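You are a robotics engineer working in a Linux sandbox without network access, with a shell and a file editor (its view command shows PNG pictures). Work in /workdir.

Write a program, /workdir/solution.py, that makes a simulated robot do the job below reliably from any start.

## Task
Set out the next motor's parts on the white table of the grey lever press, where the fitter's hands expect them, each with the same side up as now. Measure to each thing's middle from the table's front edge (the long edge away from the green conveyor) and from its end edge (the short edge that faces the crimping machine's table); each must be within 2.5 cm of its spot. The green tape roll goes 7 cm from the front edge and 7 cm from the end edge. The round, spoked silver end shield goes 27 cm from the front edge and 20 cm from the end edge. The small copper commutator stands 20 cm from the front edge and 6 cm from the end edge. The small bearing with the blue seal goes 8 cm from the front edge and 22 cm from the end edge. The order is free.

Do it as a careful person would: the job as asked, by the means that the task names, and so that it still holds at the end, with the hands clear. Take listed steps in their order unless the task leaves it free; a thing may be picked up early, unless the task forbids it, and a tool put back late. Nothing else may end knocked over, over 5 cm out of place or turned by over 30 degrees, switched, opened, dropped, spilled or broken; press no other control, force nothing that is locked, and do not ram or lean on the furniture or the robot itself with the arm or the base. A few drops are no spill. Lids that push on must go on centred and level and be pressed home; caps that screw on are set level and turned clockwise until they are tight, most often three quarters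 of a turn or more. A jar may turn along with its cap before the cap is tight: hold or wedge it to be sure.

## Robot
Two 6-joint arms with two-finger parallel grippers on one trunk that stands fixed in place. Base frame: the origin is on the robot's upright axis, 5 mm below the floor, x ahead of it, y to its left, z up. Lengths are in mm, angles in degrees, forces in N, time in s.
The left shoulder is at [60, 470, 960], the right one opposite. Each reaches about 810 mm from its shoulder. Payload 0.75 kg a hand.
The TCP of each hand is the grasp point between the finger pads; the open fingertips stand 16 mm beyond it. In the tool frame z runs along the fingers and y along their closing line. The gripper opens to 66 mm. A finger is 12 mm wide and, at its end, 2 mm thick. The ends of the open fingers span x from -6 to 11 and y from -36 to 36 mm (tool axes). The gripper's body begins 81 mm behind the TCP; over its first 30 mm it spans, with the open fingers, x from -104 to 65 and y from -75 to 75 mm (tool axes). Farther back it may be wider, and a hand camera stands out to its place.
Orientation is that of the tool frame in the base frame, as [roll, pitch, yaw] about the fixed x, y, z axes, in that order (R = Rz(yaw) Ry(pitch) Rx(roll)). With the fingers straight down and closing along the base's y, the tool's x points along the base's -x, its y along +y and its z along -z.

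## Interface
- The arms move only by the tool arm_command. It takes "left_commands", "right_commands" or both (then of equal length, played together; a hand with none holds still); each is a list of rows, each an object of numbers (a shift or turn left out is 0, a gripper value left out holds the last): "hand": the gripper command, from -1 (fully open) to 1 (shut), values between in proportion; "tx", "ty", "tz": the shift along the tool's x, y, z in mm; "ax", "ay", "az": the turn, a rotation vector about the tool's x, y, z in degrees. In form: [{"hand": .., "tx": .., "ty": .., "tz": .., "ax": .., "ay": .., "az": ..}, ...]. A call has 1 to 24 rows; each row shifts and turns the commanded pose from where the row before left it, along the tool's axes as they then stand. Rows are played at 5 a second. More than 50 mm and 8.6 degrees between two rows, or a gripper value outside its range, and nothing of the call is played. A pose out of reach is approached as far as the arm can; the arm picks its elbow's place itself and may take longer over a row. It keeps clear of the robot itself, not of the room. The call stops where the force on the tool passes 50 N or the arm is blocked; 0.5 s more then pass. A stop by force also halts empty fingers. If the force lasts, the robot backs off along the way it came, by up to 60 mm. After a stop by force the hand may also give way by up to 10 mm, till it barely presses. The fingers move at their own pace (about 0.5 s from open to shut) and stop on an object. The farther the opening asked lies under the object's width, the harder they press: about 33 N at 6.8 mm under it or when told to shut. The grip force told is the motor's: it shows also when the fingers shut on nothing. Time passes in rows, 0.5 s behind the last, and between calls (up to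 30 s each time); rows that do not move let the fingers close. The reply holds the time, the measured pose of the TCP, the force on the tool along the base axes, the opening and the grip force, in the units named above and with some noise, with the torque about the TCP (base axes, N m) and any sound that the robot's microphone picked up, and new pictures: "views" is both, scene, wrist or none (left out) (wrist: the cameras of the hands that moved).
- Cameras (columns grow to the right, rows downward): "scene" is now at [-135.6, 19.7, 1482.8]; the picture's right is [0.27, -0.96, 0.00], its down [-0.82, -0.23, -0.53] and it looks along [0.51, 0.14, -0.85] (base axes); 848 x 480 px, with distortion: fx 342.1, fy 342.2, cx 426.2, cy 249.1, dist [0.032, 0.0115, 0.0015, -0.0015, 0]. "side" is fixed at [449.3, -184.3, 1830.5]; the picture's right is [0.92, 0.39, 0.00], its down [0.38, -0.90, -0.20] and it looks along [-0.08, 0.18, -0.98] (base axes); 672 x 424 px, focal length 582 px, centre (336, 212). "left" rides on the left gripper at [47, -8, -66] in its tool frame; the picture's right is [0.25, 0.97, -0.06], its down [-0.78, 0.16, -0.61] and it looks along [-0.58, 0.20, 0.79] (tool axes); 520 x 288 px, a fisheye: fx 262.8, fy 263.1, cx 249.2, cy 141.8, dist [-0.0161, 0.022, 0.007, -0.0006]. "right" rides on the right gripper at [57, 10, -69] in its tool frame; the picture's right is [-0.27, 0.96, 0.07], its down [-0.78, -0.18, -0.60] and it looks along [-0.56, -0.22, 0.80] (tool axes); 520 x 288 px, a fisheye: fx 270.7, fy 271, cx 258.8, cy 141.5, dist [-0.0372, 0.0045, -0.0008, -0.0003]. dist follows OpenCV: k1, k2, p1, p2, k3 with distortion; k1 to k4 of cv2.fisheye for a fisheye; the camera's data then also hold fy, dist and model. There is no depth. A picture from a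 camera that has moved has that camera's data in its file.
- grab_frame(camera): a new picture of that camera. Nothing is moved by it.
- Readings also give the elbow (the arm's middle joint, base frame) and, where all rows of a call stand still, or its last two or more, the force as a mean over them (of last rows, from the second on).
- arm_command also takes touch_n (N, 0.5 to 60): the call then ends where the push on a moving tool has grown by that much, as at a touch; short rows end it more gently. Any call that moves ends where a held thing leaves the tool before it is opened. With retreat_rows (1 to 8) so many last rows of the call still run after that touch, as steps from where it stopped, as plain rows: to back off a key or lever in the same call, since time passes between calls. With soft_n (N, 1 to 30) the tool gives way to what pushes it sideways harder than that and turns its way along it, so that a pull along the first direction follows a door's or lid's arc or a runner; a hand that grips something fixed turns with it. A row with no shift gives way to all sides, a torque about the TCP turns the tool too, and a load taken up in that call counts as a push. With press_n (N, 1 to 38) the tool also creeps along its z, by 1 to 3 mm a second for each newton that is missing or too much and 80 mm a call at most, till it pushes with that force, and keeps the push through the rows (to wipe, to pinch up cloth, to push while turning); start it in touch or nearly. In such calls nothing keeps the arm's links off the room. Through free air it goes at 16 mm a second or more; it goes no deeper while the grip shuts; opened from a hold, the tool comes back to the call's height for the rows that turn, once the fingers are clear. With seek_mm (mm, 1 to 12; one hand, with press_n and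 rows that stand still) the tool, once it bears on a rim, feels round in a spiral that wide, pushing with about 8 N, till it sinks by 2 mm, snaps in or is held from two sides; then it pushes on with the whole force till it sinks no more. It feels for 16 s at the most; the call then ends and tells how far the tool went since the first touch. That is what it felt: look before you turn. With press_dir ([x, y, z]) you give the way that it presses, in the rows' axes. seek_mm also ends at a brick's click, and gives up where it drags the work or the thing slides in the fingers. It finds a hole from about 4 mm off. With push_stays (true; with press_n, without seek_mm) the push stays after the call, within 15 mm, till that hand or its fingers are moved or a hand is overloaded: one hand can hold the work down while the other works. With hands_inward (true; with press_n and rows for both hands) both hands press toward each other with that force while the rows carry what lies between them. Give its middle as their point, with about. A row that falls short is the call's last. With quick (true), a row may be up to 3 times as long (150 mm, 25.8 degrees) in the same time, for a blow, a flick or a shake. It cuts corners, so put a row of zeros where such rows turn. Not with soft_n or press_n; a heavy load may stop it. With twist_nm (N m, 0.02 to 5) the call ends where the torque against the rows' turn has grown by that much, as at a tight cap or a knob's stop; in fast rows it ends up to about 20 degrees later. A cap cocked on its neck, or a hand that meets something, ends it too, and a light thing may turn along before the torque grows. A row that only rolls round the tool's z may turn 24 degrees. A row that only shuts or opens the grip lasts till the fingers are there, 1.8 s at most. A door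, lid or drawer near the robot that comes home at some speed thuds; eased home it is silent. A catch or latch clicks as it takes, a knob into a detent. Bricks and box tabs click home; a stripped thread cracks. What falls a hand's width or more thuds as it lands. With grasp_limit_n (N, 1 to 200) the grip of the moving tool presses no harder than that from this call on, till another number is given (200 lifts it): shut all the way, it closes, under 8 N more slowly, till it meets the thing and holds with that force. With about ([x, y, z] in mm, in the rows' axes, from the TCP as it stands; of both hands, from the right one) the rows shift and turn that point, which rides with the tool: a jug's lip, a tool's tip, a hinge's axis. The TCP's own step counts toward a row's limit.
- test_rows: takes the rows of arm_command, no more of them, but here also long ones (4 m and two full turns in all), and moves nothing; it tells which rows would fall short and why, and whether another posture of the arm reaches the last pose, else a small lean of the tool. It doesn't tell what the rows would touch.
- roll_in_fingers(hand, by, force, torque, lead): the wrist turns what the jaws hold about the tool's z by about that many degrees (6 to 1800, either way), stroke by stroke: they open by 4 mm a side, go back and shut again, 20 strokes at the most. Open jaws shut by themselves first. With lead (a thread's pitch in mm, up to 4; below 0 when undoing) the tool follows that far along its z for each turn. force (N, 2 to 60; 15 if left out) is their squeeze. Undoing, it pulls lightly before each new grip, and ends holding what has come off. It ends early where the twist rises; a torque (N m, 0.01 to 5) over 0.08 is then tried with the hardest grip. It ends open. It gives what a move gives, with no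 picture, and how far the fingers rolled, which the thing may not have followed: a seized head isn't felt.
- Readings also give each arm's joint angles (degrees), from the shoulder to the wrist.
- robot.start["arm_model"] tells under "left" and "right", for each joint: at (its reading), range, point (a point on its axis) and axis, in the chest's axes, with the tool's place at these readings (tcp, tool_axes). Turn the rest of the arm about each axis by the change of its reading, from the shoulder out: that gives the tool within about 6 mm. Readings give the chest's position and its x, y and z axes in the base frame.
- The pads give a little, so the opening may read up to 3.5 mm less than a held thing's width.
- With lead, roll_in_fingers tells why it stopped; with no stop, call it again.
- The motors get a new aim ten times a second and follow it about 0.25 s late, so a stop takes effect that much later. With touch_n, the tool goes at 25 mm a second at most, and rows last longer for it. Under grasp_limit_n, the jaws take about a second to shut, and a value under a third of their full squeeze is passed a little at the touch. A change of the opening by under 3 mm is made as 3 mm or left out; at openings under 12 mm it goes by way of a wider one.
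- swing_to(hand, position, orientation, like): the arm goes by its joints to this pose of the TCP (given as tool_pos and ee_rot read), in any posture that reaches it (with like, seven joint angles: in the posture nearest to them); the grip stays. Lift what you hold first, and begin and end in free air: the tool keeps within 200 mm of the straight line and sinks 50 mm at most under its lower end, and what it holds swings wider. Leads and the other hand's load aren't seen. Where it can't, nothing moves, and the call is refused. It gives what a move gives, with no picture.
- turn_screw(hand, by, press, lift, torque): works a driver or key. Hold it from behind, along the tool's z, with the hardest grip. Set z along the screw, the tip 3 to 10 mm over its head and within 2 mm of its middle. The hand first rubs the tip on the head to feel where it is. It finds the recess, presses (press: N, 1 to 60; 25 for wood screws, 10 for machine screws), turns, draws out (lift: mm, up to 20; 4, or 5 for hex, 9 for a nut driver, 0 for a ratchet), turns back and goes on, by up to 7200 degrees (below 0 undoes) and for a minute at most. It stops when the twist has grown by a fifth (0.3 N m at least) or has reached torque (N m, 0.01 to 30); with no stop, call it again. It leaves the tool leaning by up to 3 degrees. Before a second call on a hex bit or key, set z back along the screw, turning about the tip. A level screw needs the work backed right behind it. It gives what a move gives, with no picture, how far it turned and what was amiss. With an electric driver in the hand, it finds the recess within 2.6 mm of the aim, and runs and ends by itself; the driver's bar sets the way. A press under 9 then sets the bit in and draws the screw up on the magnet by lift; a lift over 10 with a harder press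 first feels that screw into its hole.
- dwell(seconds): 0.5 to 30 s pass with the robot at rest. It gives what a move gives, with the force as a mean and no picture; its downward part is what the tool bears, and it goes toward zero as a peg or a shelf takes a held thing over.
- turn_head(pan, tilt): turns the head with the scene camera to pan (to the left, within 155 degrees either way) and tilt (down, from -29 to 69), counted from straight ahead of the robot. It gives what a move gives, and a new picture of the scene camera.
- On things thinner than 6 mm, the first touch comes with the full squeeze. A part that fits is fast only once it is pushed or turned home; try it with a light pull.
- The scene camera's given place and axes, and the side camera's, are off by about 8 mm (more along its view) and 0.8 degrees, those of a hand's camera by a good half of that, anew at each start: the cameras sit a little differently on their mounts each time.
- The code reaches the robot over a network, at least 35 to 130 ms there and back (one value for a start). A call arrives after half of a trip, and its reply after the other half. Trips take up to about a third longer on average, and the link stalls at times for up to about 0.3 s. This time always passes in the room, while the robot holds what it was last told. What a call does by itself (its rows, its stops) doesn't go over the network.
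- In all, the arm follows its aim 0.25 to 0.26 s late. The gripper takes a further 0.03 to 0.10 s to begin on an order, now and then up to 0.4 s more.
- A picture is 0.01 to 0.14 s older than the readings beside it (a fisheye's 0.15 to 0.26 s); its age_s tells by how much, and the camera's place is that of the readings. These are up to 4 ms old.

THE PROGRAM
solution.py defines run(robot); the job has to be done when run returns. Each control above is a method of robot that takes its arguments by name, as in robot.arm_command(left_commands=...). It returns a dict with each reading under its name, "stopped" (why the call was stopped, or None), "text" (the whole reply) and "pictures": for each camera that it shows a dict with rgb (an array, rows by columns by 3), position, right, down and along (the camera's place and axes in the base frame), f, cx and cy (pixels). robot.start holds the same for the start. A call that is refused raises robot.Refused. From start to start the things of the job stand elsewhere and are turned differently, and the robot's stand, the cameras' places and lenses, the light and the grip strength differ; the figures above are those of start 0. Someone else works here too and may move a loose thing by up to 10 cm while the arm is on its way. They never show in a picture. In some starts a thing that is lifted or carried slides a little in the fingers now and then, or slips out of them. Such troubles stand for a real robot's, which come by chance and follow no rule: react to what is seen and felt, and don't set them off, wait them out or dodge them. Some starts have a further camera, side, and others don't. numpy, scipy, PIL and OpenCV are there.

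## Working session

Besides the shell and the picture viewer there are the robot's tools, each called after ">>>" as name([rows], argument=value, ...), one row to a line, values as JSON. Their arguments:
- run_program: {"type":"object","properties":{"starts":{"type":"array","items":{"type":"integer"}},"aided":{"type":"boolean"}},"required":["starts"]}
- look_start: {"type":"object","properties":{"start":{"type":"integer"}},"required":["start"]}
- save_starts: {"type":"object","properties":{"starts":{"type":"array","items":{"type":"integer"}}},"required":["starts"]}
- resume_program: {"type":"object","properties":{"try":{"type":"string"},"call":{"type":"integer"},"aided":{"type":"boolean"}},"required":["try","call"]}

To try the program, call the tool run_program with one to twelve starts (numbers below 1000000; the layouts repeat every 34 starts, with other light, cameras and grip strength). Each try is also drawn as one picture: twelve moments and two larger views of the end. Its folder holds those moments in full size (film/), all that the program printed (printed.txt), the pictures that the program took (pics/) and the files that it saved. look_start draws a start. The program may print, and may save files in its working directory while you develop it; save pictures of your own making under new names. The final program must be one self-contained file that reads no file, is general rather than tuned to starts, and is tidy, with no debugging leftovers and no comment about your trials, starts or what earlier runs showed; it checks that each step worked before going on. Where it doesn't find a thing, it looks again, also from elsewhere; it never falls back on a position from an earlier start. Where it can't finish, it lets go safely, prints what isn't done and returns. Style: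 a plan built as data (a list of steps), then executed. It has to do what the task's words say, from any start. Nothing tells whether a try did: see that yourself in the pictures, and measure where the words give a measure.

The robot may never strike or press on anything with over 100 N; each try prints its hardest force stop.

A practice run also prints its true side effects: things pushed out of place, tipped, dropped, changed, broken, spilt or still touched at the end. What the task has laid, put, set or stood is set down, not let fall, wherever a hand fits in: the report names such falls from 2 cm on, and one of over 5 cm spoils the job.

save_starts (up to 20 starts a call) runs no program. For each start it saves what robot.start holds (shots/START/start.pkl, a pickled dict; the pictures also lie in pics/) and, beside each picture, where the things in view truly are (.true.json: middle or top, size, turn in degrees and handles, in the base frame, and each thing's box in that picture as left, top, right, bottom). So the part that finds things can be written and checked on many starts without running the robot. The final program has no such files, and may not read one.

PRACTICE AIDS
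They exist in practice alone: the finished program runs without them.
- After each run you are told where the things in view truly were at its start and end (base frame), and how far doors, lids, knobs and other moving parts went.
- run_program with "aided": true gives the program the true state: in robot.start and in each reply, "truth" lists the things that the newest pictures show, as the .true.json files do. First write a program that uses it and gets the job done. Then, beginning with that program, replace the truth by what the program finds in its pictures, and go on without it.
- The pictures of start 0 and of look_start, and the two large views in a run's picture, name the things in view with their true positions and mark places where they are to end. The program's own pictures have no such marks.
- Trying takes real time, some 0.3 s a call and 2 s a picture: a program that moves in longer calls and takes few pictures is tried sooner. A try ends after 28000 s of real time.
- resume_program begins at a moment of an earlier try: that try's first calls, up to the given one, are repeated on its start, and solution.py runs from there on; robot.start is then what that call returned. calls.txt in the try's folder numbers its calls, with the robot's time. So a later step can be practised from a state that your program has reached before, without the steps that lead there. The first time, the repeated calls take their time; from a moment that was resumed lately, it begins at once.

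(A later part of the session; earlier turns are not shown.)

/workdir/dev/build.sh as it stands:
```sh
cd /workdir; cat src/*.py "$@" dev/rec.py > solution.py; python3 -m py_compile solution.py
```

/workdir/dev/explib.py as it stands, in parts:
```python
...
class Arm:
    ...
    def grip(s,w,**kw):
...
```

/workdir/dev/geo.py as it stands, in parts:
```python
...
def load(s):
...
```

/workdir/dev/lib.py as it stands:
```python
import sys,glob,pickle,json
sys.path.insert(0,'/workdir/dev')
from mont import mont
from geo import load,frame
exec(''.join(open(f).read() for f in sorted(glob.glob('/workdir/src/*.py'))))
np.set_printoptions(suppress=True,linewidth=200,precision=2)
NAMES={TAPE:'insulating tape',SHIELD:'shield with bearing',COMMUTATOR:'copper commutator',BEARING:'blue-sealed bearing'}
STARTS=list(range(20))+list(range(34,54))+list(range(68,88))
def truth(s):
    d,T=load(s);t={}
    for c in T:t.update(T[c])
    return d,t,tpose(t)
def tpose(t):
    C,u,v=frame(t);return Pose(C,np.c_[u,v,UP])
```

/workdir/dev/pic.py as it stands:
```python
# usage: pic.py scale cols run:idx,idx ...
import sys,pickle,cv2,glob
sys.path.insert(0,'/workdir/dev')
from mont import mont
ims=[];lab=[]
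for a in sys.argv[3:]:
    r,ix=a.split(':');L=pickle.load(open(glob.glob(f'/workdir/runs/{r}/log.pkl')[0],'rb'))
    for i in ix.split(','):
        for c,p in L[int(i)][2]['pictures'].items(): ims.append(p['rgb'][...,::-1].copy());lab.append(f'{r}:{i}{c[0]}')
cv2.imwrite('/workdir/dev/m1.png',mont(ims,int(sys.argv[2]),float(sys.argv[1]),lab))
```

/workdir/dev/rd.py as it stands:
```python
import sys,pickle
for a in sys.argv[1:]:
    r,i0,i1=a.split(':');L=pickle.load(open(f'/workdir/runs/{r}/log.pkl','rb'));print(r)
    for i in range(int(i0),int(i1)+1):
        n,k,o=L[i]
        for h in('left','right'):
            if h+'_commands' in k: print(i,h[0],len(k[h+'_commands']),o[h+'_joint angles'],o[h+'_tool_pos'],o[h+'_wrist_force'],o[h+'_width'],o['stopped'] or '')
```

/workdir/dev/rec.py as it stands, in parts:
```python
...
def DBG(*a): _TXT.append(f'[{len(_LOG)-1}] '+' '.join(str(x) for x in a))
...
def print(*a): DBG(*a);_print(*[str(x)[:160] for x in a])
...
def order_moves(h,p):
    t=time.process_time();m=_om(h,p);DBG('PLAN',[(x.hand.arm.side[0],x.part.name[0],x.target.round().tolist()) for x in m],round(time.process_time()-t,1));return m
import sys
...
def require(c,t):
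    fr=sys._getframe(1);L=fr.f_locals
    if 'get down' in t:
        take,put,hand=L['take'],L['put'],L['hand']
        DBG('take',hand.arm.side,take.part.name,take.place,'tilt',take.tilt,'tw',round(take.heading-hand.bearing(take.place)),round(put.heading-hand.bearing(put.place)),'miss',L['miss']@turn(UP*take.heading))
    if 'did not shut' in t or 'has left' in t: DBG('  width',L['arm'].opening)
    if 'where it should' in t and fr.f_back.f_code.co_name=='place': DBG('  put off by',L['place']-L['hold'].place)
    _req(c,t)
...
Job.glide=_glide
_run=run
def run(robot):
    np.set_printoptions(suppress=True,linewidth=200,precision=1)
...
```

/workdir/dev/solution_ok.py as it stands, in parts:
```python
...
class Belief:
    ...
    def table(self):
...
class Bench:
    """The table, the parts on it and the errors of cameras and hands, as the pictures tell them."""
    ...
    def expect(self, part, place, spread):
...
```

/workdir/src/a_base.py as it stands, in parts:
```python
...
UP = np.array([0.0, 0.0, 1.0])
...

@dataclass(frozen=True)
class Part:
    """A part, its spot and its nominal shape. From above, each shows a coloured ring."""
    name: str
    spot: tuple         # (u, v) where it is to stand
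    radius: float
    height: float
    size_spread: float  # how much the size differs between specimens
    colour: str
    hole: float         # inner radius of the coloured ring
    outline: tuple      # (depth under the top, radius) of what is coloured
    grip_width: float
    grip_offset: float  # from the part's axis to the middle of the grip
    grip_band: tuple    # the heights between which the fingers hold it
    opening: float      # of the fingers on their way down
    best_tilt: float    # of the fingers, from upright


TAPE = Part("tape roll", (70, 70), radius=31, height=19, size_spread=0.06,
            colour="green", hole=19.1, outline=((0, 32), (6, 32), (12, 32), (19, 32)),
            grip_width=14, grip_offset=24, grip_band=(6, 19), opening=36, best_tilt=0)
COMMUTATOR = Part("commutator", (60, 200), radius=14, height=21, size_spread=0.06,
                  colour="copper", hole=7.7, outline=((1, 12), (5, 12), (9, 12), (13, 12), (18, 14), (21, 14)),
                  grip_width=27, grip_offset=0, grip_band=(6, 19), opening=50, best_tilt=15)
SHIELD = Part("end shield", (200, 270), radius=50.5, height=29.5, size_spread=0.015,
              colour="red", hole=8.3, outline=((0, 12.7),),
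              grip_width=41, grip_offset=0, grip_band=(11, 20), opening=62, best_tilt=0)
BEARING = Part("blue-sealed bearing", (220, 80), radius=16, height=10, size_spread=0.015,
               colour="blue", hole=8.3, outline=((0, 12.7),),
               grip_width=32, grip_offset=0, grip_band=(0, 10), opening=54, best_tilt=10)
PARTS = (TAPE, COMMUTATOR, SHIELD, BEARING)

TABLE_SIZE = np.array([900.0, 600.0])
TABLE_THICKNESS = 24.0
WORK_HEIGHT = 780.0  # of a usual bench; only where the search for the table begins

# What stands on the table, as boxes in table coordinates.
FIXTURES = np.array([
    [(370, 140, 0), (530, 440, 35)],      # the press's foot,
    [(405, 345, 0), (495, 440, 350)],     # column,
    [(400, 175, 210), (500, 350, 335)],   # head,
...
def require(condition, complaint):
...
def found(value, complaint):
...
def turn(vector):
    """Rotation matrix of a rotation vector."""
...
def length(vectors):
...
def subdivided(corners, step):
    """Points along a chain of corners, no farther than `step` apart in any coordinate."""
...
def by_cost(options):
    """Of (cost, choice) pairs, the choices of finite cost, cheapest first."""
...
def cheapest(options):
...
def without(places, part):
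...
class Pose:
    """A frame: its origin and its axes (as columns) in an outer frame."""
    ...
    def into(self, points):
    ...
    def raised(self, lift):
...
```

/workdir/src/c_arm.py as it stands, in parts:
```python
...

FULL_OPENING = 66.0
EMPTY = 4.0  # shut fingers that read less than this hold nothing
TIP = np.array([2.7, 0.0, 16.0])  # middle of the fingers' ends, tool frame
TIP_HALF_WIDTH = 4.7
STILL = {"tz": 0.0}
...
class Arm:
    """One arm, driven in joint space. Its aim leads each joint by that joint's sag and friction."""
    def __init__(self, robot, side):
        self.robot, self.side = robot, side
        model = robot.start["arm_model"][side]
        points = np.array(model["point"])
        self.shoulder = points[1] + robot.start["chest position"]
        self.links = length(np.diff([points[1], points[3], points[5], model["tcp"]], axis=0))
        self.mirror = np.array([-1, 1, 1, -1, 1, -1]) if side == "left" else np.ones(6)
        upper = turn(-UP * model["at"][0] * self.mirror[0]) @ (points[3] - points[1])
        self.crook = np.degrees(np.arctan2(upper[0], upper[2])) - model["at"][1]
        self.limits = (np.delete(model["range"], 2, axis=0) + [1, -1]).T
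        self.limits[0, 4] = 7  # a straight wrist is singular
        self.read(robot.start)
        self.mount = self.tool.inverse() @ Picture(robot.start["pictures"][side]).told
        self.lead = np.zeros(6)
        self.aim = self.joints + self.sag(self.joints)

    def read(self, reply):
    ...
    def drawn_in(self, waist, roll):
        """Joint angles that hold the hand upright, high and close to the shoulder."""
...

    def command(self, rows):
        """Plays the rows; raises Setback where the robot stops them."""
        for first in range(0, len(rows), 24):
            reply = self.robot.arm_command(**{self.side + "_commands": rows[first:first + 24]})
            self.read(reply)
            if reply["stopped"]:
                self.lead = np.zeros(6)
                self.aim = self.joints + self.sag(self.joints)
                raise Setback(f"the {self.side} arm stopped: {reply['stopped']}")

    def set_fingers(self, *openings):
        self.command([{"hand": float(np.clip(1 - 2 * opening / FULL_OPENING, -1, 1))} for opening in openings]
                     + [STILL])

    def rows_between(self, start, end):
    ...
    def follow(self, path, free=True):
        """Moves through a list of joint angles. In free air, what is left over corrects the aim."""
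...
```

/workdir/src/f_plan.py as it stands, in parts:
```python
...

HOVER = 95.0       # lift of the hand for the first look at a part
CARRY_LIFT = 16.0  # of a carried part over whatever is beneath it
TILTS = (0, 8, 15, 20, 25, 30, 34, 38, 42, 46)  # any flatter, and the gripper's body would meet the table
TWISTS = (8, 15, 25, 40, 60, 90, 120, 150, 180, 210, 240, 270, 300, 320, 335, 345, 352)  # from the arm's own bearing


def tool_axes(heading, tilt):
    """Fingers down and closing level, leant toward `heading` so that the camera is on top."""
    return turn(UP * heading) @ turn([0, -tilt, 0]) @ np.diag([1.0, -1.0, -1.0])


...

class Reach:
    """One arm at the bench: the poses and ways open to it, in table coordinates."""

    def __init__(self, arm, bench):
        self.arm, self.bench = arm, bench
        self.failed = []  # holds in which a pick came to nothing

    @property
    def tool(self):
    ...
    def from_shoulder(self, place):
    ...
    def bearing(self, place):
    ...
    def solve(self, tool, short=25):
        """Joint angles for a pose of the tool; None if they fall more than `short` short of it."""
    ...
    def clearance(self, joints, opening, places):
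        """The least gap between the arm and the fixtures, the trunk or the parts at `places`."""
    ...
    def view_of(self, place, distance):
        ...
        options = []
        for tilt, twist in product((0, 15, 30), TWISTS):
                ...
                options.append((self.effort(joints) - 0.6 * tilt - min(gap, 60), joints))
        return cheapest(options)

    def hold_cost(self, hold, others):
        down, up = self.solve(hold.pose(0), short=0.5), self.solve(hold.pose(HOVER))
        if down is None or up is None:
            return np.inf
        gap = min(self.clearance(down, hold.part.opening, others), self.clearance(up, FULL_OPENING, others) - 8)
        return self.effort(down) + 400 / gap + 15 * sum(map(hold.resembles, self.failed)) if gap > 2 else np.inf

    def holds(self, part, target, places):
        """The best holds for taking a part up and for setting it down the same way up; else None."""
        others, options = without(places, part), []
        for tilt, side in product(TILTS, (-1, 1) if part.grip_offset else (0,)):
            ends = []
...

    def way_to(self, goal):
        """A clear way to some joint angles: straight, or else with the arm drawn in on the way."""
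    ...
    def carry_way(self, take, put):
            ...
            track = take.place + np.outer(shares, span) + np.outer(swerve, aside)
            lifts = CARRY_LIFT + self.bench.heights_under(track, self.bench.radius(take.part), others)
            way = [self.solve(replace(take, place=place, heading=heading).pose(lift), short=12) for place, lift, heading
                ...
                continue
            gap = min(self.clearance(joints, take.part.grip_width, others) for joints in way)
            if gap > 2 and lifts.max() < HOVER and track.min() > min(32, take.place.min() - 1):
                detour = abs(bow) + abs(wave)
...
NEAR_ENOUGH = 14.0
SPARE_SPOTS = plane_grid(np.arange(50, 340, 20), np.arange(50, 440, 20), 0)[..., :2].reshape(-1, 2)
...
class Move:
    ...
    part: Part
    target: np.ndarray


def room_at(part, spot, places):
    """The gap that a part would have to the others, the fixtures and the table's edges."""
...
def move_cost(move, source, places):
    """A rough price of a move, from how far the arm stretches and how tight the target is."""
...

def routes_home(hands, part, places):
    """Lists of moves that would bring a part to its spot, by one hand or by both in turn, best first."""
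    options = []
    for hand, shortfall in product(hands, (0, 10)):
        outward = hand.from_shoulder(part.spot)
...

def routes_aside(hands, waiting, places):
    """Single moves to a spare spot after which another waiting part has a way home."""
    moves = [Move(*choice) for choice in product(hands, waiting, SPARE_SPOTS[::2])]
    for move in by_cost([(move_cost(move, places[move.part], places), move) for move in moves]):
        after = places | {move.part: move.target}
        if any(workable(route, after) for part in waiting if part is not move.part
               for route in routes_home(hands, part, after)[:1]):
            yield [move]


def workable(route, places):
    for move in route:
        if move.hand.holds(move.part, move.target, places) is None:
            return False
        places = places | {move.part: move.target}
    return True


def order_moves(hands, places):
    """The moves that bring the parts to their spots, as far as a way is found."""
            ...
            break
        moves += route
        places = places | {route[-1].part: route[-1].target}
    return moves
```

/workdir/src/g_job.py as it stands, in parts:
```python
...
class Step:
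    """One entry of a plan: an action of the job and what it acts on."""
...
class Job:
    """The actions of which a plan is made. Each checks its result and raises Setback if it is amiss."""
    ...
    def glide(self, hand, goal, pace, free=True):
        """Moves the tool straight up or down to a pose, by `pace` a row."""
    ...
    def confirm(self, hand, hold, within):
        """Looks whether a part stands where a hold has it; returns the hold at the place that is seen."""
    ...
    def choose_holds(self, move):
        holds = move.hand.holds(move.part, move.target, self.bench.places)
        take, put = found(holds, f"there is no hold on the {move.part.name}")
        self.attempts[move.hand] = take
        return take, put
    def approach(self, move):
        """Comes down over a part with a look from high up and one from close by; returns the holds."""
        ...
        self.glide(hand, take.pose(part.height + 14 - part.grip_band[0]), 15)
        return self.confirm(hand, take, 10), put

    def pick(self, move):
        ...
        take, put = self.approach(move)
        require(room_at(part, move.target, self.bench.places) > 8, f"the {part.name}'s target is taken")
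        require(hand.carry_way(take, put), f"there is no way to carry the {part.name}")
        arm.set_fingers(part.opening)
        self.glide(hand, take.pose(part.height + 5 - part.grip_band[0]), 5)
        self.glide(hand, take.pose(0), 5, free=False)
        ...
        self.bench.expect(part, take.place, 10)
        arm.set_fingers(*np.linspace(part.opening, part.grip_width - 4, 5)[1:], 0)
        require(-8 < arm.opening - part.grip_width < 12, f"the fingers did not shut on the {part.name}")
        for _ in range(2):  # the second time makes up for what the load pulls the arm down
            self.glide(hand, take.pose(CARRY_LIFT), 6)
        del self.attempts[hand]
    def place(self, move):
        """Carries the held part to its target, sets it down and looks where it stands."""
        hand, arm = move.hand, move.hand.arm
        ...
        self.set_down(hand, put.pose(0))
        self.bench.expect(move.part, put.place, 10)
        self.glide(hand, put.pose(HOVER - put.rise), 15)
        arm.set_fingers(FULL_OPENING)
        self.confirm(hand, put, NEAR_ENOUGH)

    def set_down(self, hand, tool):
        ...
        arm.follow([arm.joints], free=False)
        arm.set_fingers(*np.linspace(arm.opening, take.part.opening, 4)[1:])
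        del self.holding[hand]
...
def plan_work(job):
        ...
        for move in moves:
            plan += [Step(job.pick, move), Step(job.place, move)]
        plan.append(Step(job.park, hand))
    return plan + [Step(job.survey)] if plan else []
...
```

View /workdir/dev/m1.png

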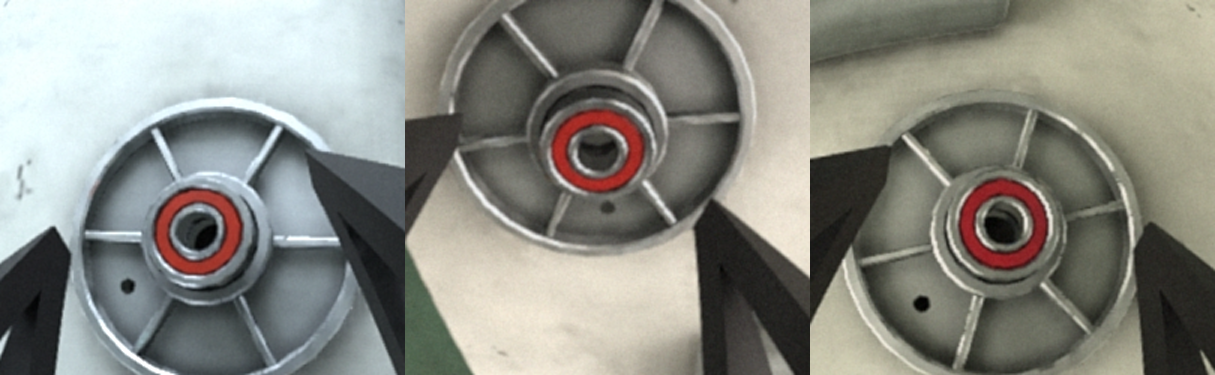

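```bash
cd /workdir && cp -r src dev/src_v014 && python3 - <<'E'
def sub(f,a,b):
    s=open(f).read(); assert s.count(a)==1,(f,a,s.count(a)); open(f,'w').write(s.replace(a,b))
f='src/a_base.py'
sub(f,"    best_tilt: float    # of the fingers, from upright\n","    best_tilt: float    # of the fingers, from upright\n    ledge: tuple = ()   # (radius, height) at which fingertips can slide it without tipping it\n")
sub(f,"opening=36, best_tilt=0)","opening=36, best_tilt=0, ledge=(22, 19))")
sub(f,"opening=62, best_tilt=0)","opening=62, best_tilt=0, ledge=(39, 13))")
f='src/f_plan.py'
sub(f,"TILTS = (0, 8, 15, 20, 25, 30, 34, 38, 42, 46)  # any flatter, and the gripper's body would meet the table\n","")
s=open(f).read()
a=s.index("@dataclass(frozen=True)\nclass Hold:");b=s.index("class Reach:")
s=s[:a]+'''@dataclass(frozen=True)
class Hold:
    """How a hand meets a part that stands at `place`."""
    part: Part
    place: np.ndarray
    heading: float
    tilt: float
    side: int = 0      # which wall of a ring
    rise: float = 0.0  # of the fingers over their usual height on the part

    def resembles(self, other):
        return (self.part is other.part and length(self.place - other.place) < 15
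                and abs(self.heading - other.heading) + abs(self.tilt - other.tilt) < 12)


class Grip(Hold):
    """The part between the fingers."""

    @staticmethod
    def styles(part):
        """Tilts and sides. Any flatter, and the gripper's body would meet the table."""
        return product((0, 8, 15, 20, 25, 30, 34, 38, 42, 46), (-1, 1) if part.grip_offset else (0,))

    def pose(self, lift):
        axes, (low, high) = tool_axes(self.heading, self.tilt), self.part.grip_band
        low += TIP_HALF_WIDTH * axes[2, 0]
        pinch = np.r_[self.place, (low + high) / 2 + self.rise + lift] + self.side * self.part.grip_offset * axes[:, 1]
        tips = pinch + axes[:, 2] / axes[2, 2] * (low - high) / 2
        return Pose(tips - axes @ TIP, axes)


class Touch(Hold):
    """The fingertips on the near side of the part's top, which reaches farther than a grip."""

    @staticmethod
    def styles(part):
        return [(tilt, 0) for tilt in (38, 42, 45, 47, 49, 51) if tilt < 46 + 0.3 * part.ledge[1]]

    def pose(self, lift):
        axes, (radius, height) = tool_axes(self.heading, self.tilt), self.part.ledge
        ledge = np.r_[self.place, height + lift] - turn(UP * self.heading) @ [radius, 0, 0]
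        return Pose(ledge - axes @ (TIP - [TIP_HALF_WIDTH, 0, 0]), axes)


'''+s[b:]
a=s.index("    def holds(self");b=s.index("    def way_to(")
s=s[:a]+'''    def holds(self, move, places):
        """The best holds for the start and the end of a move, alike in tilt; else None."""
        part, others, options = move.part, without(places, move.part), []
        for tilt, side in move.kind.styles(part):
            ends = []
            for place in (places[part], move.target):
                holds = [move.kind(part, place, self.bearing(place) + twist, tilt, side) for twist in TWISTS]
                ends.append([(self.hold_cost(hold, others), hold) for hold in holds])
            options += [(first + second + 0.05 * abs(take.heading - put.heading) + abs(tilt - part.best_tilt),
                         (take, put)) for (first, take), (second, put) in product(*ends)
                        if abs(take.heading - put.heading) < 130]
        return cheapest(options)

'''+s[b:]
open(f,'w').write(s)
sub(f,'''        return cheapest(options)


# ---------------------------------------------------------------- the order''','''        return cheapest(options)

    def sliding_way(self, take, put):
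        """Joint angles that bear lightly on a part and slide it straight over the table; else None."""
        track = [take.place, *subdivided([take.place, put.place], 4)]
        way = [self.solve(replace(take, place=place).pose(0), short=6) for place in track]
        if any(joints is None for joints in way):
            return None
        return [way[0] + BEAR_DOWN / 2] + [joints + BEAR_DOWN for joints in way]


# ---------------------------------------------------------------- the order''')
sub(f,"# from the arm's own bearing\n","# from the arm's own bearing\nBEAR_DOWN = np.array([0, 0.9, 0.6, 0, 2.5, 0])  # how far the soft joints yield to a few newtons at the fingertips\n")
sub(f,"    target: np.ndarray\n","    target: np.ndarray\n    kind: type = Grip\n")
sub(f,'''def routes_home(hands, part, places):
    """Lists of moves that would bring a part to its spot, by one hand or by both in turn, best first."""
    options = []
''','''def slides_nearer(hand, part, places):
    """Priced routes of one move that slide a part from the limit of the arm's reach to well within it."""
    outward = hand.from_shoulder(places[part])
    stretch = length(outward) - hand.arm.links[:2].sum()
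    if not part.ledge or not 128 < stretch < 165 + part.ledge[0]:
        return []
    options = []
    for left_over, slant in product((95, 115), (0, -25, 25)):
        shift = turn(UP * slant)[:2, :2] @ outward / length(outward) * (stretch - left_over)
        move = Move(hand, part, places[part] - shift, Touch)
        if room_at(part, move.target, places) > 14:
            options.append((left_over / 7 + abs(slant) / 25, [move]))
    return options


def routes_home(hands, part, places):
    """Lists of moves that bring a part to its spot, by one hand or both in turn, or within reach; best first."""
    options = [option for hand in hands for option in slides_nearer(hand, part, places)]
''')
s=open(f).read()
a=s.index("def routes_aside(");b=s.index("def workable(")
s=s[:a]+'''def routes_aside(hands, waiting, places):
    """Routes for a waiting part that begin with moving another part out of its way, to a roomy spot."""
    moves = [Move(*choice) for choice in product(hands, places, SPARE_SPOTS[::2])]
    moves = by_cost([(move_cost(move, places[move.part], places), move) for move in moves])
    tried = []
    for move in moves:
        if all(move.part is not old.part or length(move.target - old.target) > 100 for old in tried):
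            tried.append(move)
            for part in waiting:
                if part is not move.part:
                    yield from ([move] + route for route in routes_home(hands, part, after(move, places))[:2])


def after(move, places):
    return places | {move.part: move.target}


'''+s[b:]
open(f,'w').write(s)
sub(f,'''        if move.hand.holds(move.part, move.target, places) is None:
            return False
        places = places | {move.part: move.target}
''','''        if move.hand.holds(move, places) is None:
            return False
        places = after(move, places)
''')
sub(f,'''        moves += route
        places = places | {route[-1].part: route[-1].target}
''','''        for move in route:
            moves.append(move)
            places = after(move, places)
''')
f='src/g_job.py'
sub(f,'''        holds = move.hand.holds(move.part, move.target, self.bench.places)
        take, put = found(holds, f"there is no hold on the {move.part.name}")
''','''        take, put = found(move.hand.holds(move, self.bench.places), f"there is no hold on the {move.part.name}")
''')
sub(f,'''        return self.confirm(hand, take, 10), put
''','''        take = self.confirm(hand, take, 10)
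        require(room_at(part, move.target, self.bench.places) > 8, f"the {part.name}'s target is taken")
        return take, put

    def leave(self, hand, put):
        """Lifts the hand from a part and looks whether that stands at its target."""
        self.bench.expect(put.part, put.place, 10)
        self.glide(hand, put.pose(HOVER - put.rise), 15)
        hand.arm.set_fingers(FULL_OPENING)
        self.confirm(hand, put, NEAR_ENOUGH)

    def slide(self, move):
        """Sets the fingertips on a part that lies too far for a grip and draws it nearer."""
        hand, arm = move.hand, move.hand.arm
        take, put = self.approach(move)
        way = found(hand.sliding_way(take, put), f"the {move.part.name} is out of reach")
        arm.set_fingers(13)
        self.glide(hand, take.pose(9), 5)
        self.glide(hand, take.pose(0), 4, free=False)
        arm.follow(way, free=False)
        arm.follow([arm.joints], free=False)
        self.glide(hand, hand.tool.raised(30), 5)
        self.leave(hand, replace(take, place=put.place))
        del self.attempts[hand]
''')
sub(f,'''        require(room_at(part, move.target, self.bench.places) > 8, f"the {part.name}'s target is taken")
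        require(hand.carry_way''','''        require(hand.carry_way''')
sub(f,'''        self.bench.expect(move.part, put.place, 10)
        self.glide(hand, put.pose(HOVER - put.rise), 15)
        arm.set_fingers(FULL_OPENING)
        self.confirm(hand, put, NEAR_ENOUGH)
''','''        self.leave(hand, put)
''')
sub(f,"Carries the held part to its target, sets it down and looks where it stands.","Carries the held part to its target and sets it down.")
sub(f,"            plan += [Step(job.pick, move), Step(job.place, move)]\n","            actions = (job.pick, job.place) if move.kind is Grip else (job.slide,)\n            plan += [Step(action, move) for action in actions]\n")
s=open('dev/rec.py').read().replace("fr.f_back.f_code.co_name=='place'","fr.f_back.f_code.co_name=='leave'").replace("x.part.name[0],x.target","x.part.name[0]+('' if x.kind is Grip else '~'),x.target")
s=s.replace("_run=run\n","""_sw=Reach.sliding_way
def _sliding(self,take,put):
    DBG('slide',self.arm.side,take.part.name,take.place,put.place,'tilt',take.tilt,'dist',round(length(self.from_shoulder(take.place))));return _sw(self,take,put)
Reach.sliding_way=_sliding
_run=run
""");open('dev/rec.py','w').write(s)
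E
sh dev/build.sh
cat > dev/t17.py <<'E'
# the mover strikes at any pick of the plan
exec(open('/workdir/dev/lib.py').read())
import time,sys
class R: pass
rng=np.random.default_rng(int(sys.argv[1])+10*int(sys.argv[2]));n=bad=slides=0
def setp(P):
    for x in PARTS: b.expect(x,P[x],1)
for s in range(int(sys.argv[1]),20,2):
    d,t,TP=truth(s);R.start=d;arms=[Arm(R,h) for h in('left','right')];b=Bench(TP,arms);hands=[Reach(a,b) for a in arms]
    for k in (0,34,68):
        t2=truth(s+k)[1]
        for p in PARTS:
            if NAMES[p] in t2: b.expect(p,tpose(t2).into(t2[NAMES[p]]['centre'])[:2],1);b.located.add(p)
    P0={p:v.copy() for p,v in b.places.items()}
    M0=order_moves(hands,P0)
    for i,m0 in enumerate(M0):
      p=m0.part
      for rep in range(int(sys.argv[3])):
        while True:
            a=rng.uniform(0,2*np.pi);q=P0[p]+min(rng.uniform(55,120),100)*np.array([np.cos(a),np.sin(a)])
            if room_at(p,q,P0)>5 and q.min()>p.radius: break
        setp(P0|{p:q})
        for a in arms:a.joints=a.drawn_in(0,0)
        t0=time.time();M=order_moves(hands,b.places);dt=time.time()-t0;why=''
        for m in M:
            H=m.hand;hh=H.holds(m,b.places)
            if hh is None: why+=' nohold';break
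            a,c=hh;slides+=m.kind is Touch
            if H.way_to(H.solve(a.pose(HOVER))) is None: why+=' noway'+m.part.name[0]
            if (H.carry_way if m.kind is Grip else H.sliding_way)(a,c) is None: why+=' nocarry'+m.part.name[0]
            b.expect(m.part,m.target,1);H.arm.joints=H.solve(c.pose(HOVER))
        left=[x.name[0] for x in PARTS if length(b.places[x]-x.spot)>14.1];n+=1
        if left or why or dt>12 or len(M)>len(M0)-i+2:
            bad+=bool(left or why);print(s,p.name[0],P0[p].round(),q.round(),'room',round(room_at(p,q,P0)),'dist',[round(length(H.from_shoulder(q))) for H in hands],left,why,round(dt,1),' '.join(x.hand.arm.side[0]+x.part.name[0]+'~'*(x.kind is Touch) for x in M),flush=True)
      P0=after(m0,P0)
print('bad',bad,'of',n,'slides',slides)
E
```

```text
(no output)
```

>>> run_program(starts=[26])

```text
start 26: the program ran to its end; ended at 186 s after 98 calls; force stops 0; side effects: none; picture: runs/015_start26/film.png
truly, at the start (base frame, mm): insulating tape middle [619.0, 115.0, 783.0], turned -17.0 degrees; lever press table top [550.0, 24.0, 774.0], turned -48.0 degrees; shield with bearing middle [584.0, -13.0, 784.0], turned -138.0 degrees; copper commutator middle [448.0, -28.0, 785.0], turned -75.0 degrees; blue-sealed bearing middle [529.0, 91.0, 779.0], turned 20.0 degrees; press-fit bearing middle [584.0, -13.0, 798.0], slid to 0.0 (shut 0.0, open 9.0); lever press ram middle [747.0, -162.0, 1039.0], slid to -0.0 (shut 0.0, open 60.0)
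truly, at the end (base frame, mm): insulating tape middle [380.0, 14.0, 783.0], turned -32.0 degrees; lever press table top [550.0, 24.0, 774.0], turned -48.0 degrees; shield with bearing middle [624.0, 59.0, 784.0], turned -138.0 degrees; copper commutator middle [479.0, 114.0, 785.0], turned -64.0 degrees; blue-sealed bearing middle [491.0, -82.0, 779.0], turned 2.0 degrees
truly, parts that move: press-fit bearing slides from 0 (shut) to 9 (open) mm: 0 at the start, 0 to 0 on the way, 0 at the end; lever press ram slides from 0 (shut) to 60 (open) mm: -0 at the start, -0 to -0 on the way, -0 at the end
```

```bash
cd /workdir && grep -h "take\|put off\|PLAN\|slide\|Planning" runs/015_*/dbg.txt | cut -c1-150
```

```text
[6] PLAN [('l', 't', [70.0, 70.0]), ('l', 'c', [60.0, 200.0]), ('l', 'e', [200.0, 270.0]), ('l', 'b', [220.0, 80.0])] 1.5
[18] take left tape roll [158.3 310.4] tilt 25 tw 345 345 miss [ 0.5 -0.4  0.3]
[31]   put off by [ 3.2 -4.3]
[39] take left commutator [148.8  87. ] tilt 20 tw 345 345 miss [-0.5 -0.3  0.5]
[53]   put off by [4.7 3.9]
[61] take left end shield [228.6 196.8] tilt 38 tw 352 345 miss [-0.   0.   2.6]
[73]   put off by [2.1 2.8]
[82] take left blue-sealed bearing [115.5 225.7] tilt 34 tw 15 8 miss [0.  0.6 2.7]
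[95]   put off by [-2.2  2.1]
[98] PLAN [] 0.0
```

```bash
cd /workdir && sed -n 12,24p runs/014_start26/calls.txt | tr '\n' ';'; python3 - <<'E'
import pickle
L=pickle.load(open('/workdir/runs/015_start26/log.pkl','rb'));S=L[0][2]
open('/workdir/dev/shim.py','w').write(f'''

_J=Job.__init__
def _init(self,robot):
    S=robot.start
    S.setdefault('arm_model',{S['arm_model']!r})
    S.setdefault('pictures',{{}})
    for c in ('left','right','side'): S['pictures'][c]=robot.grab_frame(camera=c)['pictures'][c]
    _J(self,robot)
Job.__init__=_init
''')
E
sh dev/build.sh dev/shim.py
```

```text
12 26.8 s grab_frame;13 28.9 s arm_command;14 30.8 s arm_command;15 30.9 s grab_frame;16 33.8 s arm_command;17 39.3 s arm_command;18 40.3 s arm_command;19 41.4 s turn_head;20 49.1 s arm_command;21 49.9 s arm_command;22 50.0 s grab_frame;23 51.9 s arm_command;24 53.9 s arm_command;
```

>>> resume_program(try="runs/014_start26", call=19)

```text
start 26: the program ran to its end; ended at 389 s after 165 calls; force stops 0; side effects: insulating tape tipped; picture: runs/016_start26/film.png
truly, at the start (base frame, mm): insulating tape middle [619.0, 115.0, 783.0], turned -17.0 degrees; lever press table top [550.0, 24.0, 774.0], turned -48.0 degrees; shield with bearing middle [584.0, -13.0, 784.0], turned -138.0 degrees; copper commutator middle [448.0, -28.0, 785.0], turned -75.0 degrees; blue-sealed bearing middle [529.0, 91.0, 779.0], turned 20.0 degrees; press-fit bearing middle [584.0, -13.0, 798.0], slid to 0.0 (shut 0.0, open 9.0); lever press ram middle [747.0, -162.0, 1039.0], slid to -0.0 (shut 0.0, open 60.0)
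truly, at the end (base frame, mm): insulating tape middle [707.0, 123.0, 804.0], turned 51.0 degrees; lever press table top [550.0, 24.0, 774.0], turned -48.0 degrees; shield with bearing middle [619.0, 60.0, 784.0], turned -133.0 degrees; copper commutator middle [476.0, 114.0, 785.0], turned -57.0 degrees; blue-sealed bearing middle [490.0, -86.0, 779.0], turned -3.0 degrees
truly, parts that move: press-fit bearing slides from 0 (shut) to 9 (open) mm: 0 at the start, 0 to 0 on the way, 0 at the end; lever press ram slides from 0 (shut) to 60 (open) mm: -0 at the start, -0 to -0 on the way, -0 at the end
Planning anew: the tape roll is not in sight
Not done: the tape roll was not found.
```

```bash
cd /workdir && D=$(ls -d runs/016*); echo $D; grep -h "take\|put off\|PLAN\|slide\|Planning" $D/dbg.txt | cut -c1-150
```

```text
runs/016_start26
[7] PLAN [('l', 't~', [196.0, 350.0]), ('l', 't', [70.0, 70.0]), ('l', 'c', [60.0, 200.0]), ('l', 'e', [200.0, 270.0]), ('l', 'b', [220.0, 80.0])] 1.4
[16] slide left tape roll [249.5 360.8] [196.5 349.7] tilt 51 dist 764
[25] Planning anew: the tape roll is not in sight
[54] PLAN [('l', 'c', [60.0, 200.0]), ('l', 'e', [200.0, 270.0]), ('l', 'b', [150.0, 110.0]), ('r', 'b', [220.0, 80.0])] 1.0
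[63] take left commutator [149.5  87.4] tilt 15 tw 8 15 miss [-1.  -0.4 -2.4]
[75]   put off by [2.9 3.6]
[83] take left end shield [229.9 197.8] tilt 38 tw 8 8 miss [-0.3  0.4  0.1]
[96]   put off by [0.4 2.6]
[104] take left blue-sealed bearing [116.8 227.3] tilt 20 tw 15 8 miss [-0.4 -0.5  3.1]
[116]   put off by [-1.  -0.6]
[130] take right blue-sealed bearing [148.8 108.7] tilt 8 tw 15 15 miss [-0.5 -0.1  2.9]
[142]   put off by [ 0.8 -0.3]
[165] PLAN [] 0.0
```

```bash
cd /workdir && cp dev/solution_014.py solution.py; python3 dev/rd.py 016_start26:17:23; python3 dev/pic.py 0.8 2 016_start26:16,25
```

```text
016_start26
17 l 2 [28.6, 64.9, 0.0, 40.8, 15.3, 28.6, 158.9] [688.9, 99.0, 815.6] [10.8, -4.7, 3.1] 12.6 
18 l 5 [28.7, 66.2, 0.0, 40.2, 16.9, 27.0, 157.4] [689.4, 94.9, 807.9] [-11.4, 5.2, 6.0] 12.6 
19 l 6 [28.7, 67.4, 0.0, 40.0, 17.2, 26.3, 157.2] [688.9, 95.7, 796.2] [-8.0, 3.5, 5.8] 12.6 
20 l 18 [27.9, 54.3, 0.0, 68.7, 34.8, 16.2, 138.2] [633.2, 130.2, 779.7] [20.6, -9.9, -7.2] 12.6 
21 l 3 [27.8, 54.0, 0.0, 69.4, 36.2, 16.1, 136.7] [632.3, 131.9, 779.9] [16.1, -7.4, -9.2] 12.6 
22 l 9 [27.5, 50.5, 0.0, 70.2, 31.9, 18.9, 141.2] [631.2, 133.4, 808.3] [18.6, -8.0, -9.2] 12.6 
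23 l 9 [28.1, 44.3, 0.0, 66.8, 19.3, 23.1, 154.3] [645.2, 128.9, 889.8] [-1.5, 2.2, -9.1] 12.6 
```

View /workdir/dev/m1.png

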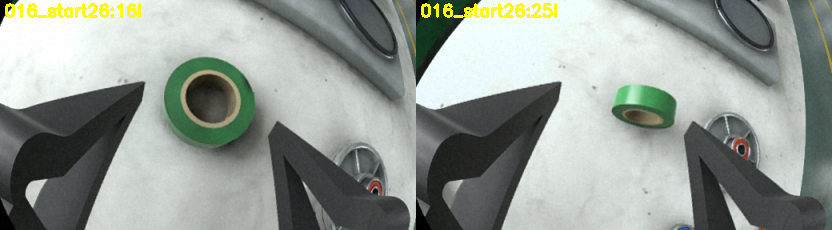

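```bash
cd /workdir && cat > dev/t18.py <<'E'
exec(open('/workdir/dev/lib.py').read())
class R: pass
rng=np.random.default_rng(0);D={p:[] for p in PARTS}
for s in range(20):
    d,t,TP=truth(s);R.start=d;arms=[Arm(R,h) for h in('left','right')];b=Bench(TP,arms);hands=[Reach(a,b) for a in arms]
    for k in (0,34,68):
        t2=truth(s+k)[1]
        for p in PARTS:
            if NAMES[p] in t2: b.expect(p,tpose(t2).into(t2[NAMES[p]]['centre'])[:2],1);b.located.add(p)
    P0=b.places
    for p in PARTS*300:
        while True:
            a=rng.uniform(0,2*np.pi);q=P0[p]+min(rng.uniform(55,120),100)*np.array([np.cos(a),np.sin(a)])
            if room_at(p,q,P0)>5 and q.min()>p.radius: break
        D[p].append(min(length(H.from_shoulder(q)) for H in hands))
for p in PARTS: print(p.name,100*np.histogram(D[p],[0,730,740,750,760,770,780,900])[0]/6000)
E
python3 dev/t18.py; grep "see left" runs/016_start26/dbg.txt | sed -n 4p
```

```text
tape roll [95.63  1.63  1.13  0.95  0.52  0.13  0.  ]
commutator [100.   0.   0.   0.   0.   0.   0.]
end shield [94.07  2.67  1.6   1.27  0.38  0.02  0.  ]
blue-sealed bearing [99.87  0.07  0.07  0.    0.    0.    0.  ]
[16]    see left t[249.5 360.8]x0.951 T [280.2  23.8 765.3 -48.3] err [ 0.5  1.9  1.5 -0.2  3.6 -0.4] m [ 2.1  0.5 -4.5]
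```

```bash
cd /workdir && cp dev/src_v014/a_base.py dev/src_v014/g_job.py src/ && python3 - <<'E'
def sub(f,a,b):
    s=open(f).read(); assert s.count(a)==1,(f,a,s.count(a)); open(f,'w').write(s.replace(a,b))
def cut(f,a,b,new=''):
    s=open(f).read();i=s.index(a);j=s.index(b,i);open(f,'w').write(s[:i]+new+s[j:])
f='src/f_plan.py'
cut(f,"HOVER = ","TWISTS","HOVER = 95.0  # lift of the hand for the first look at a part\n")
cut(f,"BEAR_DOWN = ","\n\ndef tool_axes")
cut(f,"\n    def sliding_way","\n\n# ------")
cut(f,"    side: int = 0 ","    rise:","    offset: float      # of the pinch from the part's axis\n")
cut(f,"class Grip(Hold):","class Reach:",'''class Grip(Hold):
    """A firm hold across the part's middle, or across one wall of a ring."""
    lift, highest_lift = 16.0, HOVER  # over whatever is beneath the part, and over the table

    @staticmethod
    def styles(part):
        """Prices, tilts and offsets. Any flatter, and the gripper's body would meet the table."""
        return [(abs(tilt - part.best_tilt), tilt, offset) for tilt in (0, 8, 15, 20, 25, 30, 34, 38, 42, 46)
                for offset in sorted({-part.grip_offset, part.grip_offset})]

    def gaps(self):
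        """Between the fingers, on their way down and when shut on the part."""
        return self.part.opening, self.part.grip_width

    def pose(self, lift):
        axes, (low, high) = tool_axes(self.heading, self.tilt), self.part.grip_band
        low += TIP_HALF_WIDTH * axes[2, 0]
        pinch = np.r_[self.place, (low + high) / 2 + self.rise + lift] + self.offset * axes[:, 1]
        tips = pinch + axes[:, 2] / axes[2, 2] * (low - high) / 2
        return Pose(tips - axes @ TIP, axes)


class Nip(Hold):
    """The very fingertips on the part's flanks, short of its middle. It reaches farther, but only slides the part."""
    lift, highest_lift = 1.0, 2.0

    @staticmethod
    def styles(part):
        return [(150 * share ** 2, tilt, share * (part.grip_offset + part.grip_width / 2))
                for tilt in (40, 43, 46, 49) if tilt < 43.5 + 0.3 * part.grip_band[1]
                for share in (0.2, 0.35, 0.45, 0.52, 0.59, 0.65)]

    def gaps(self):
        radius = self.part.grip_offset + self.part.grip_width / 2
        return min(2 * radius + 10, FULL_OPENING), 2 * np.sqrt(radius ** 2 - self.offset ** 2) - 4

    def pose(self, lift):
        axes, short = tool_axes(self.heading, self.tilt), turn(UP * self.heading) @ [self.offset, 0, 0]
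        far_corners = np.r_[self.place, self.part.grip_band[1] - 2 + self.rise + lift] - short
        return Pose(far_corners - axes @ (TIP + [TIP_HALF_WIDTH, 0, 0]), axes)


''')
sub(f,"self.clearance(down, hold.part.opening, others)","self.clearance(down, hold.gaps()[0], others)")
sub(f,"for tilt, side in move.kind.styles(part):","for price, tilt, offset in move.kind.styles(part):")
sub(f,"twist, tilt, side)","twist, tilt, offset)")
sub(f,'''            options += [(first + second + 0.05 * abs(take.heading - put.heading) + abs(tilt - part.best_tilt),
                         (take, put)) for (first, take), (second, put) in product(*ends)
                        if abs(take.heading - put.heading) < 130]
''','''            options += [(price + first + second + 0.05 * abs(take.heading - put.heading), (take, put))
                        for (first, take), (second, put) in product(*ends) if abs(take.heading - put.heading) < 130]
''')
sub(f,"lifts = CARRY_LIFT +","lifts = take.lift +")
sub(f,"self.clearance(joints, take.part.grip_width, others)","self.clearance(joints, take.gaps()[1], others)")
sub(f,"lifts.max() < HOVER","lifts.max() < take.highest_lift")
sub(f,"    if not part.ledge or not 128 < stretch < 165 + part.ledge[0]:","    if not 120 < stretch < 185:")
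sub(f,"shift, Touch)","shift, Nip)")
sub(f,"product((95, 115), (0, -25, 25))","product((95, 110), (0, -25, 25))")
f='src/g_job.py'
sub(f,'''        holds = move.hand.holds(move.part, move.target, self.bench.places)
        take, put = found(holds, f"there is no hold on the {move.part.name}")
''','''        take, put = found(move.hand.holds(move, self.bench.places), f"there is no hold on the {move.part.name}")
''')
sub(f,"        arm.set_fingers(part.opening)\n","        opening, width = take.gaps()\n        arm.set_fingers(opening)\n")
sub(f,"np.linspace(part.opening, part.grip_width - 4, 5)","np.linspace(opening, width - 4, 5)")
sub(f,"arm.opening - part.grip_width <","arm.opening - width <")
sub(f,"take.pose(CARRY_LIFT)","take.pose(take.lift)")
sub(f,"take.part.opening, 4)","take.gaps()[0], 4)")
cut('dev/rec.py',"_sw=Reach","_run=run")
sub('dev/rec.py',"'miss',L['miss']@turn(UP*take.heading))","'miss',L['miss']@turn(UP*take.heading),*(('NIP',round(take.offset,1),round(length(hand.from_shoulder(take.place))),take.gaps()) if type(take) is Nip else ()))")
s=open('dev/t17.py').read().replace('Touch','Nip').replace("(H.carry_way if m.kind is Grip else H.sliding_way)","H.carry_way");open('dev/t17.py','w').write(s)
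E
sh dev/build.sh dev/shim.py
```

```text
(no output)
```

>>> resume_program(try="runs/014_start26", call=19)

```text
start 26: the program ran to its end; ended at 274 s after 118 calls; force stops 0; side effects: none; picture: runs/017_start26/film.png
truly, at the start (base frame, mm): insulating tape middle [619.0, 115.0, 783.0], turned -17.0 degrees; lever press table top [550.0, 24.0, 774.0], turned -48.0 degrees; shield with bearing middle [584.0, -13.0, 784.0], turned -138.0 degrees; copper commutator middle [448.0, -28.0, 785.0], turned -75.0 degrees; blue-sealed bearing middle [529.0, 91.0, 779.0], turned 20.0 degrees; press-fit bearing middle [584.0, -13.0, 798.0], slid to 0.0 (shut 0.0, open 9.0); lever press ram middle [747.0, -162.0, 1039.0], slid to -0.0 (shut 0.0, open 60.0)
truly, at the end (base frame, mm): insulating tape middle [725.0, 76.0, 783.0], turned -7.0 degrees; lever press table top [550.0, 24.0, 774.0], turned -48.0 degrees; shield with bearing middle [622.0, 58.0, 784.0], turned -140.0 degrees; copper commutator middle [477.0, 114.0, 785.0], turned -39.0 degrees; blue-sealed bearing middle [489.0, -87.0, 779.0], turned -16.0 degrees
truly, parts that move: press-fit bearing slides from 0 (shut) to 9 (open) mm: 0 at the start, 0 to 0 on the way, 0 at the end; lever press ram slides from 0 (shut) to 60 (open) mm: -0 at the start, -0 to -0 on the way, -0 at the end; lever press lever turns from 0 (shut) to 100 (open) degrees: -0 at the start, -0 to -0 on the way, -0 at the end
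Planning anew: the fingers did not shut on the tape roll
Planning anew: the left arm stopped: stopped in row 3 (left hand): the held thing left the tool; the commanded pose is now the measured one
Not done: the tape roll is 347 mm from its spot.
```

```bash
cd /workdir && D=$(ls -d runs/017*); echo $D; grep -h "take\|put off\|PLAN\|width\|Planning" $D/dbg.txt | cut -c1-150 | head -12
```

```text
runs/017_start26
[7] PLAN [('l', 't~', [197.0, 350.0]), ('l', 't', [70.0, 70.0]), ('l', 'c', [60.0, 200.0]), ('l', 'e', [200.0, 270.0]), ('l', 'b', [220.0, 80.0])] 2.0
[19] take left tape roll [249.6 361.2] tilt 49 tw 352 352 miss [1.2 0.1 3.3] NIP 16.1 762 (66.0, np.float64(48.9583081300753))
[20]   width 36.4
[20] Planning anew: the fingers did not shut on the tape roll
[22] Planning anew: the left arm stopped: stopped in row 3 (left hand): the held thing left the tool; the commanded pose is now the measured one
[27] PLAN [('l', 'c', [60.0, 200.0]), ('l', 'e', [200.0, 270.0]), ('l', 'b', [150.0, 110.0]), ('r', 'b', [220.0, 80.0])] 27.6
[36] take left commutator [150.   87.9] tilt 20 tw 320 345 miss [-0.2 -0.6  0.8]
[37]   width 27.5
[40]   width 27.5
[57] take left end shield [230.2 198.7] tilt 38 tw 352 345 miss [-0.8 -0.1  2.9]
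[58]   width 42.5
[61]   width 42.5
```

```bash
cd /workdir && cp dev/solution_014.py solution.py; python3 dev/rd.py 017_start26:17:23 | cut -c1-120; python3 - <<'E'
import pickle
L=pickle.load(open('/workdir/runs/017_start26/log.pkl','rb'))
print([L[i][2]['left_grasp_force'] for i in (19,20,21,22)])
E
grep "see" runs/017_start26/dbg.txt | sed -n '5,6p' | cut -c1-150
```

```text
017_start26
17 l 2 [28.4, 65.9, 0.0, 39.8, 14.6, 30.6, 159.4] [686.3, 102.4, 805.9] [-19.1, 9.6, 5.4] 66.0 
18 l 3 [28.6, 66.9, 0.0, 37.9, 14.1, 30.2, 159.9] [690.5, 98.7, 807.8] [-22.1, 11.5, 5.4] 66.0 
19 l 7 [28.6, 69.1, 0.0, 37.1, 15.1, 29.1, 159.0] [689.5, 97.6, 789.3] [-27.1, 14.3, 6.8] 66.0 
20 l 6 [28.7, 69.1, 0.0, 37.1, 15.3, 28.6, 158.9] [690.4, 96.4, 790.9] [-24.7, 11.7, 5.4] 36.4 
21 l 3 [28.7, 69.1, 0.0, 37.1, 15.4, 28.5, 159.0] [690.6, 96.1, 791.3] [4.1, -1.7, 0.4] 33.7 
22 l 3 [28.6, 69.0, 0.0, 37.1, 15.9, 28.4, 158.7] [691.0, 95.6, 792.9] [-11.1, 5.5, 1.5] 0.0 stopped in row 3 (left hand
23 l 10 [28.7, 62.5, 0.0, 36.4, 13.0, 35.8, 161.8] [689.9, 95.5, 862.5] [-2.3, 1.7, -8.4] 0.0 
[0.2, 30.9, 31.0, 17.7]
[16]    see left t[249.6 361.2]x0.949 T [279.5  23.1 765.4 -48. ] err [ 0.6  2.1  1.3 -0.1  3.3 -0.7] m [ 2.1  0.7 -4.3]
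[27]    see scene t[258.3 363.8]x0.949 c[150.5  88.8]x1.034 e[231.6 201.3]x0.999 b[118.1 230.5]x1.002 T [280.   22.9 765.5 -47.9]
```

```bash
cd /workdir && python3 - <<'E'
def sub(f,a,b):
    s=open(f).read(); assert s.count(a)==1,(f,a,s.count(a)); open(f,'w').write(s.replace(a,b))
f='src/c_arm.py'
sub(f,"+ [1, -1]).T","+ [0.2, -0.2]).T")
sub(f,"def command(self, rows):","def command(self, rows, **options):")
sub(f,"rows[first:first + 24]})","rows[first:first + 24]}, **options)")
sub(f,'''    def set_fingers(self, *openings):
        self.command([{"hand": float(np.clip(1 - 2 * opening / FULL_OPENING, -1, 1))} for opening in openings]
                     + [STILL])
''','''    def set_fingers(self, *openings, squeeze=FULL_SQUEEZE):
        rows = [{"hand": float(np.clip(1 - 2 * opening / FULL_OPENING, -1, 1))} for opening in openings]
        self.command(rows + [STILL], grasp_limit_n=squeeze)
''')
sub(f,"FULL_OPENING = 66.0\n","FULL_OPENING = 66.0\nFULL_SQUEEZE = 200.0\n")
f='src/f_plan.py'
sub(f,"# over whatever is beneath the part, and over the table\n","# over whatever is beneath the part, and over the table\n    squeeze = FULL_SQUEEZE\n")
sub(f,"    lift, highest_lift = 1.0, 2.0\n","    lift, highest_lift = 1.0, 2.0\n    squeeze = 5.0  # a hard one would squeeze the part out\n")
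sub(f,"self.part.grip_band[1] - 2 +","self.part.grip_band[1] - 3 +")
sub(f,"TWISTS = (8, 15, 25, 40, 60, 90, 120, 150, 180, 210, 240, 270, 300, 320, 335, 345, 352)  # from the arm's own bearing\n",
"\n# Headings of the hand, from the arm's own bearing.\nTWISTS = (4, 8, 15, 25, 40, 60, 90, 120, 150, 180, 210, 240, 270, 300, 320, 335, 345, 352, 356)\n")
sub('src/g_job.py',"5)[1:], 0)","5)[1:], 0, squeeze=take.squeeze)")
E
sh dev/build.sh dev/shim.py
```

```text
(no output)
```

>>> resume_program(try="runs/014_start26", call=19)

```text
start 26: the program ran to its end; ended at 275 s after 117 calls; force stops 0; side effects: none; picture: runs/018_start26/film.png
truly, at the start (base frame, mm): insulating tape middle [619.0, 115.0, 783.0], turned -17.0 degrees; lever press table top [550.0, 24.0, 774.0], turned -48.0 degrees; shield with bearing middle [584.0, -13.0, 784.0], turned -138.0 degrees; copper commutator middle [448.0, -28.0, 785.0], turned -75.0 degrees; blue-sealed bearing middle [529.0, 91.0, 779.0], turned 20.0 degrees; press-fit bearing middle [584.0, -13.0, 798.0], slid to 0.0 (shut 0.0, open 9.0); lever press ram middle [747.0, -162.0, 1039.0], slid to -0.0 (shut 0.0, open 60.0)
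truly, at the end (base frame, mm): insulating tape middle [724.0, 68.0, 783.0], turned -13.0 degrees; lever press table top [550.0, 24.0, 774.0], turned -48.0 degrees; shield with bearing middle [622.0, 59.0, 784.0], turned -139.0 degrees; copper commutator middle [475.0, 115.0, 785.0], turned -39.0 degrees; blue-sealed bearing middle [491.0, -85.0, 779.0], turned -15.0 degrees
truly, parts that move: press-fit bearing slides from 0 (shut) to 9 (open) mm: 0 at the start, 0 to 0 on the way, 0 at the end; lever press ram slides from 0 (shut) to 60 (open) mm: -0 at the start, -0 to -0 on the way, -0 at the end; lever press lever turns from 0 (shut) to 100 (open) degrees: -0 at the start, -0 to -0 on the way, -0 at the end
Planning anew: the fingers did not shut on the tape roll
Not done: the tape roll is 345 mm from its spot.
```

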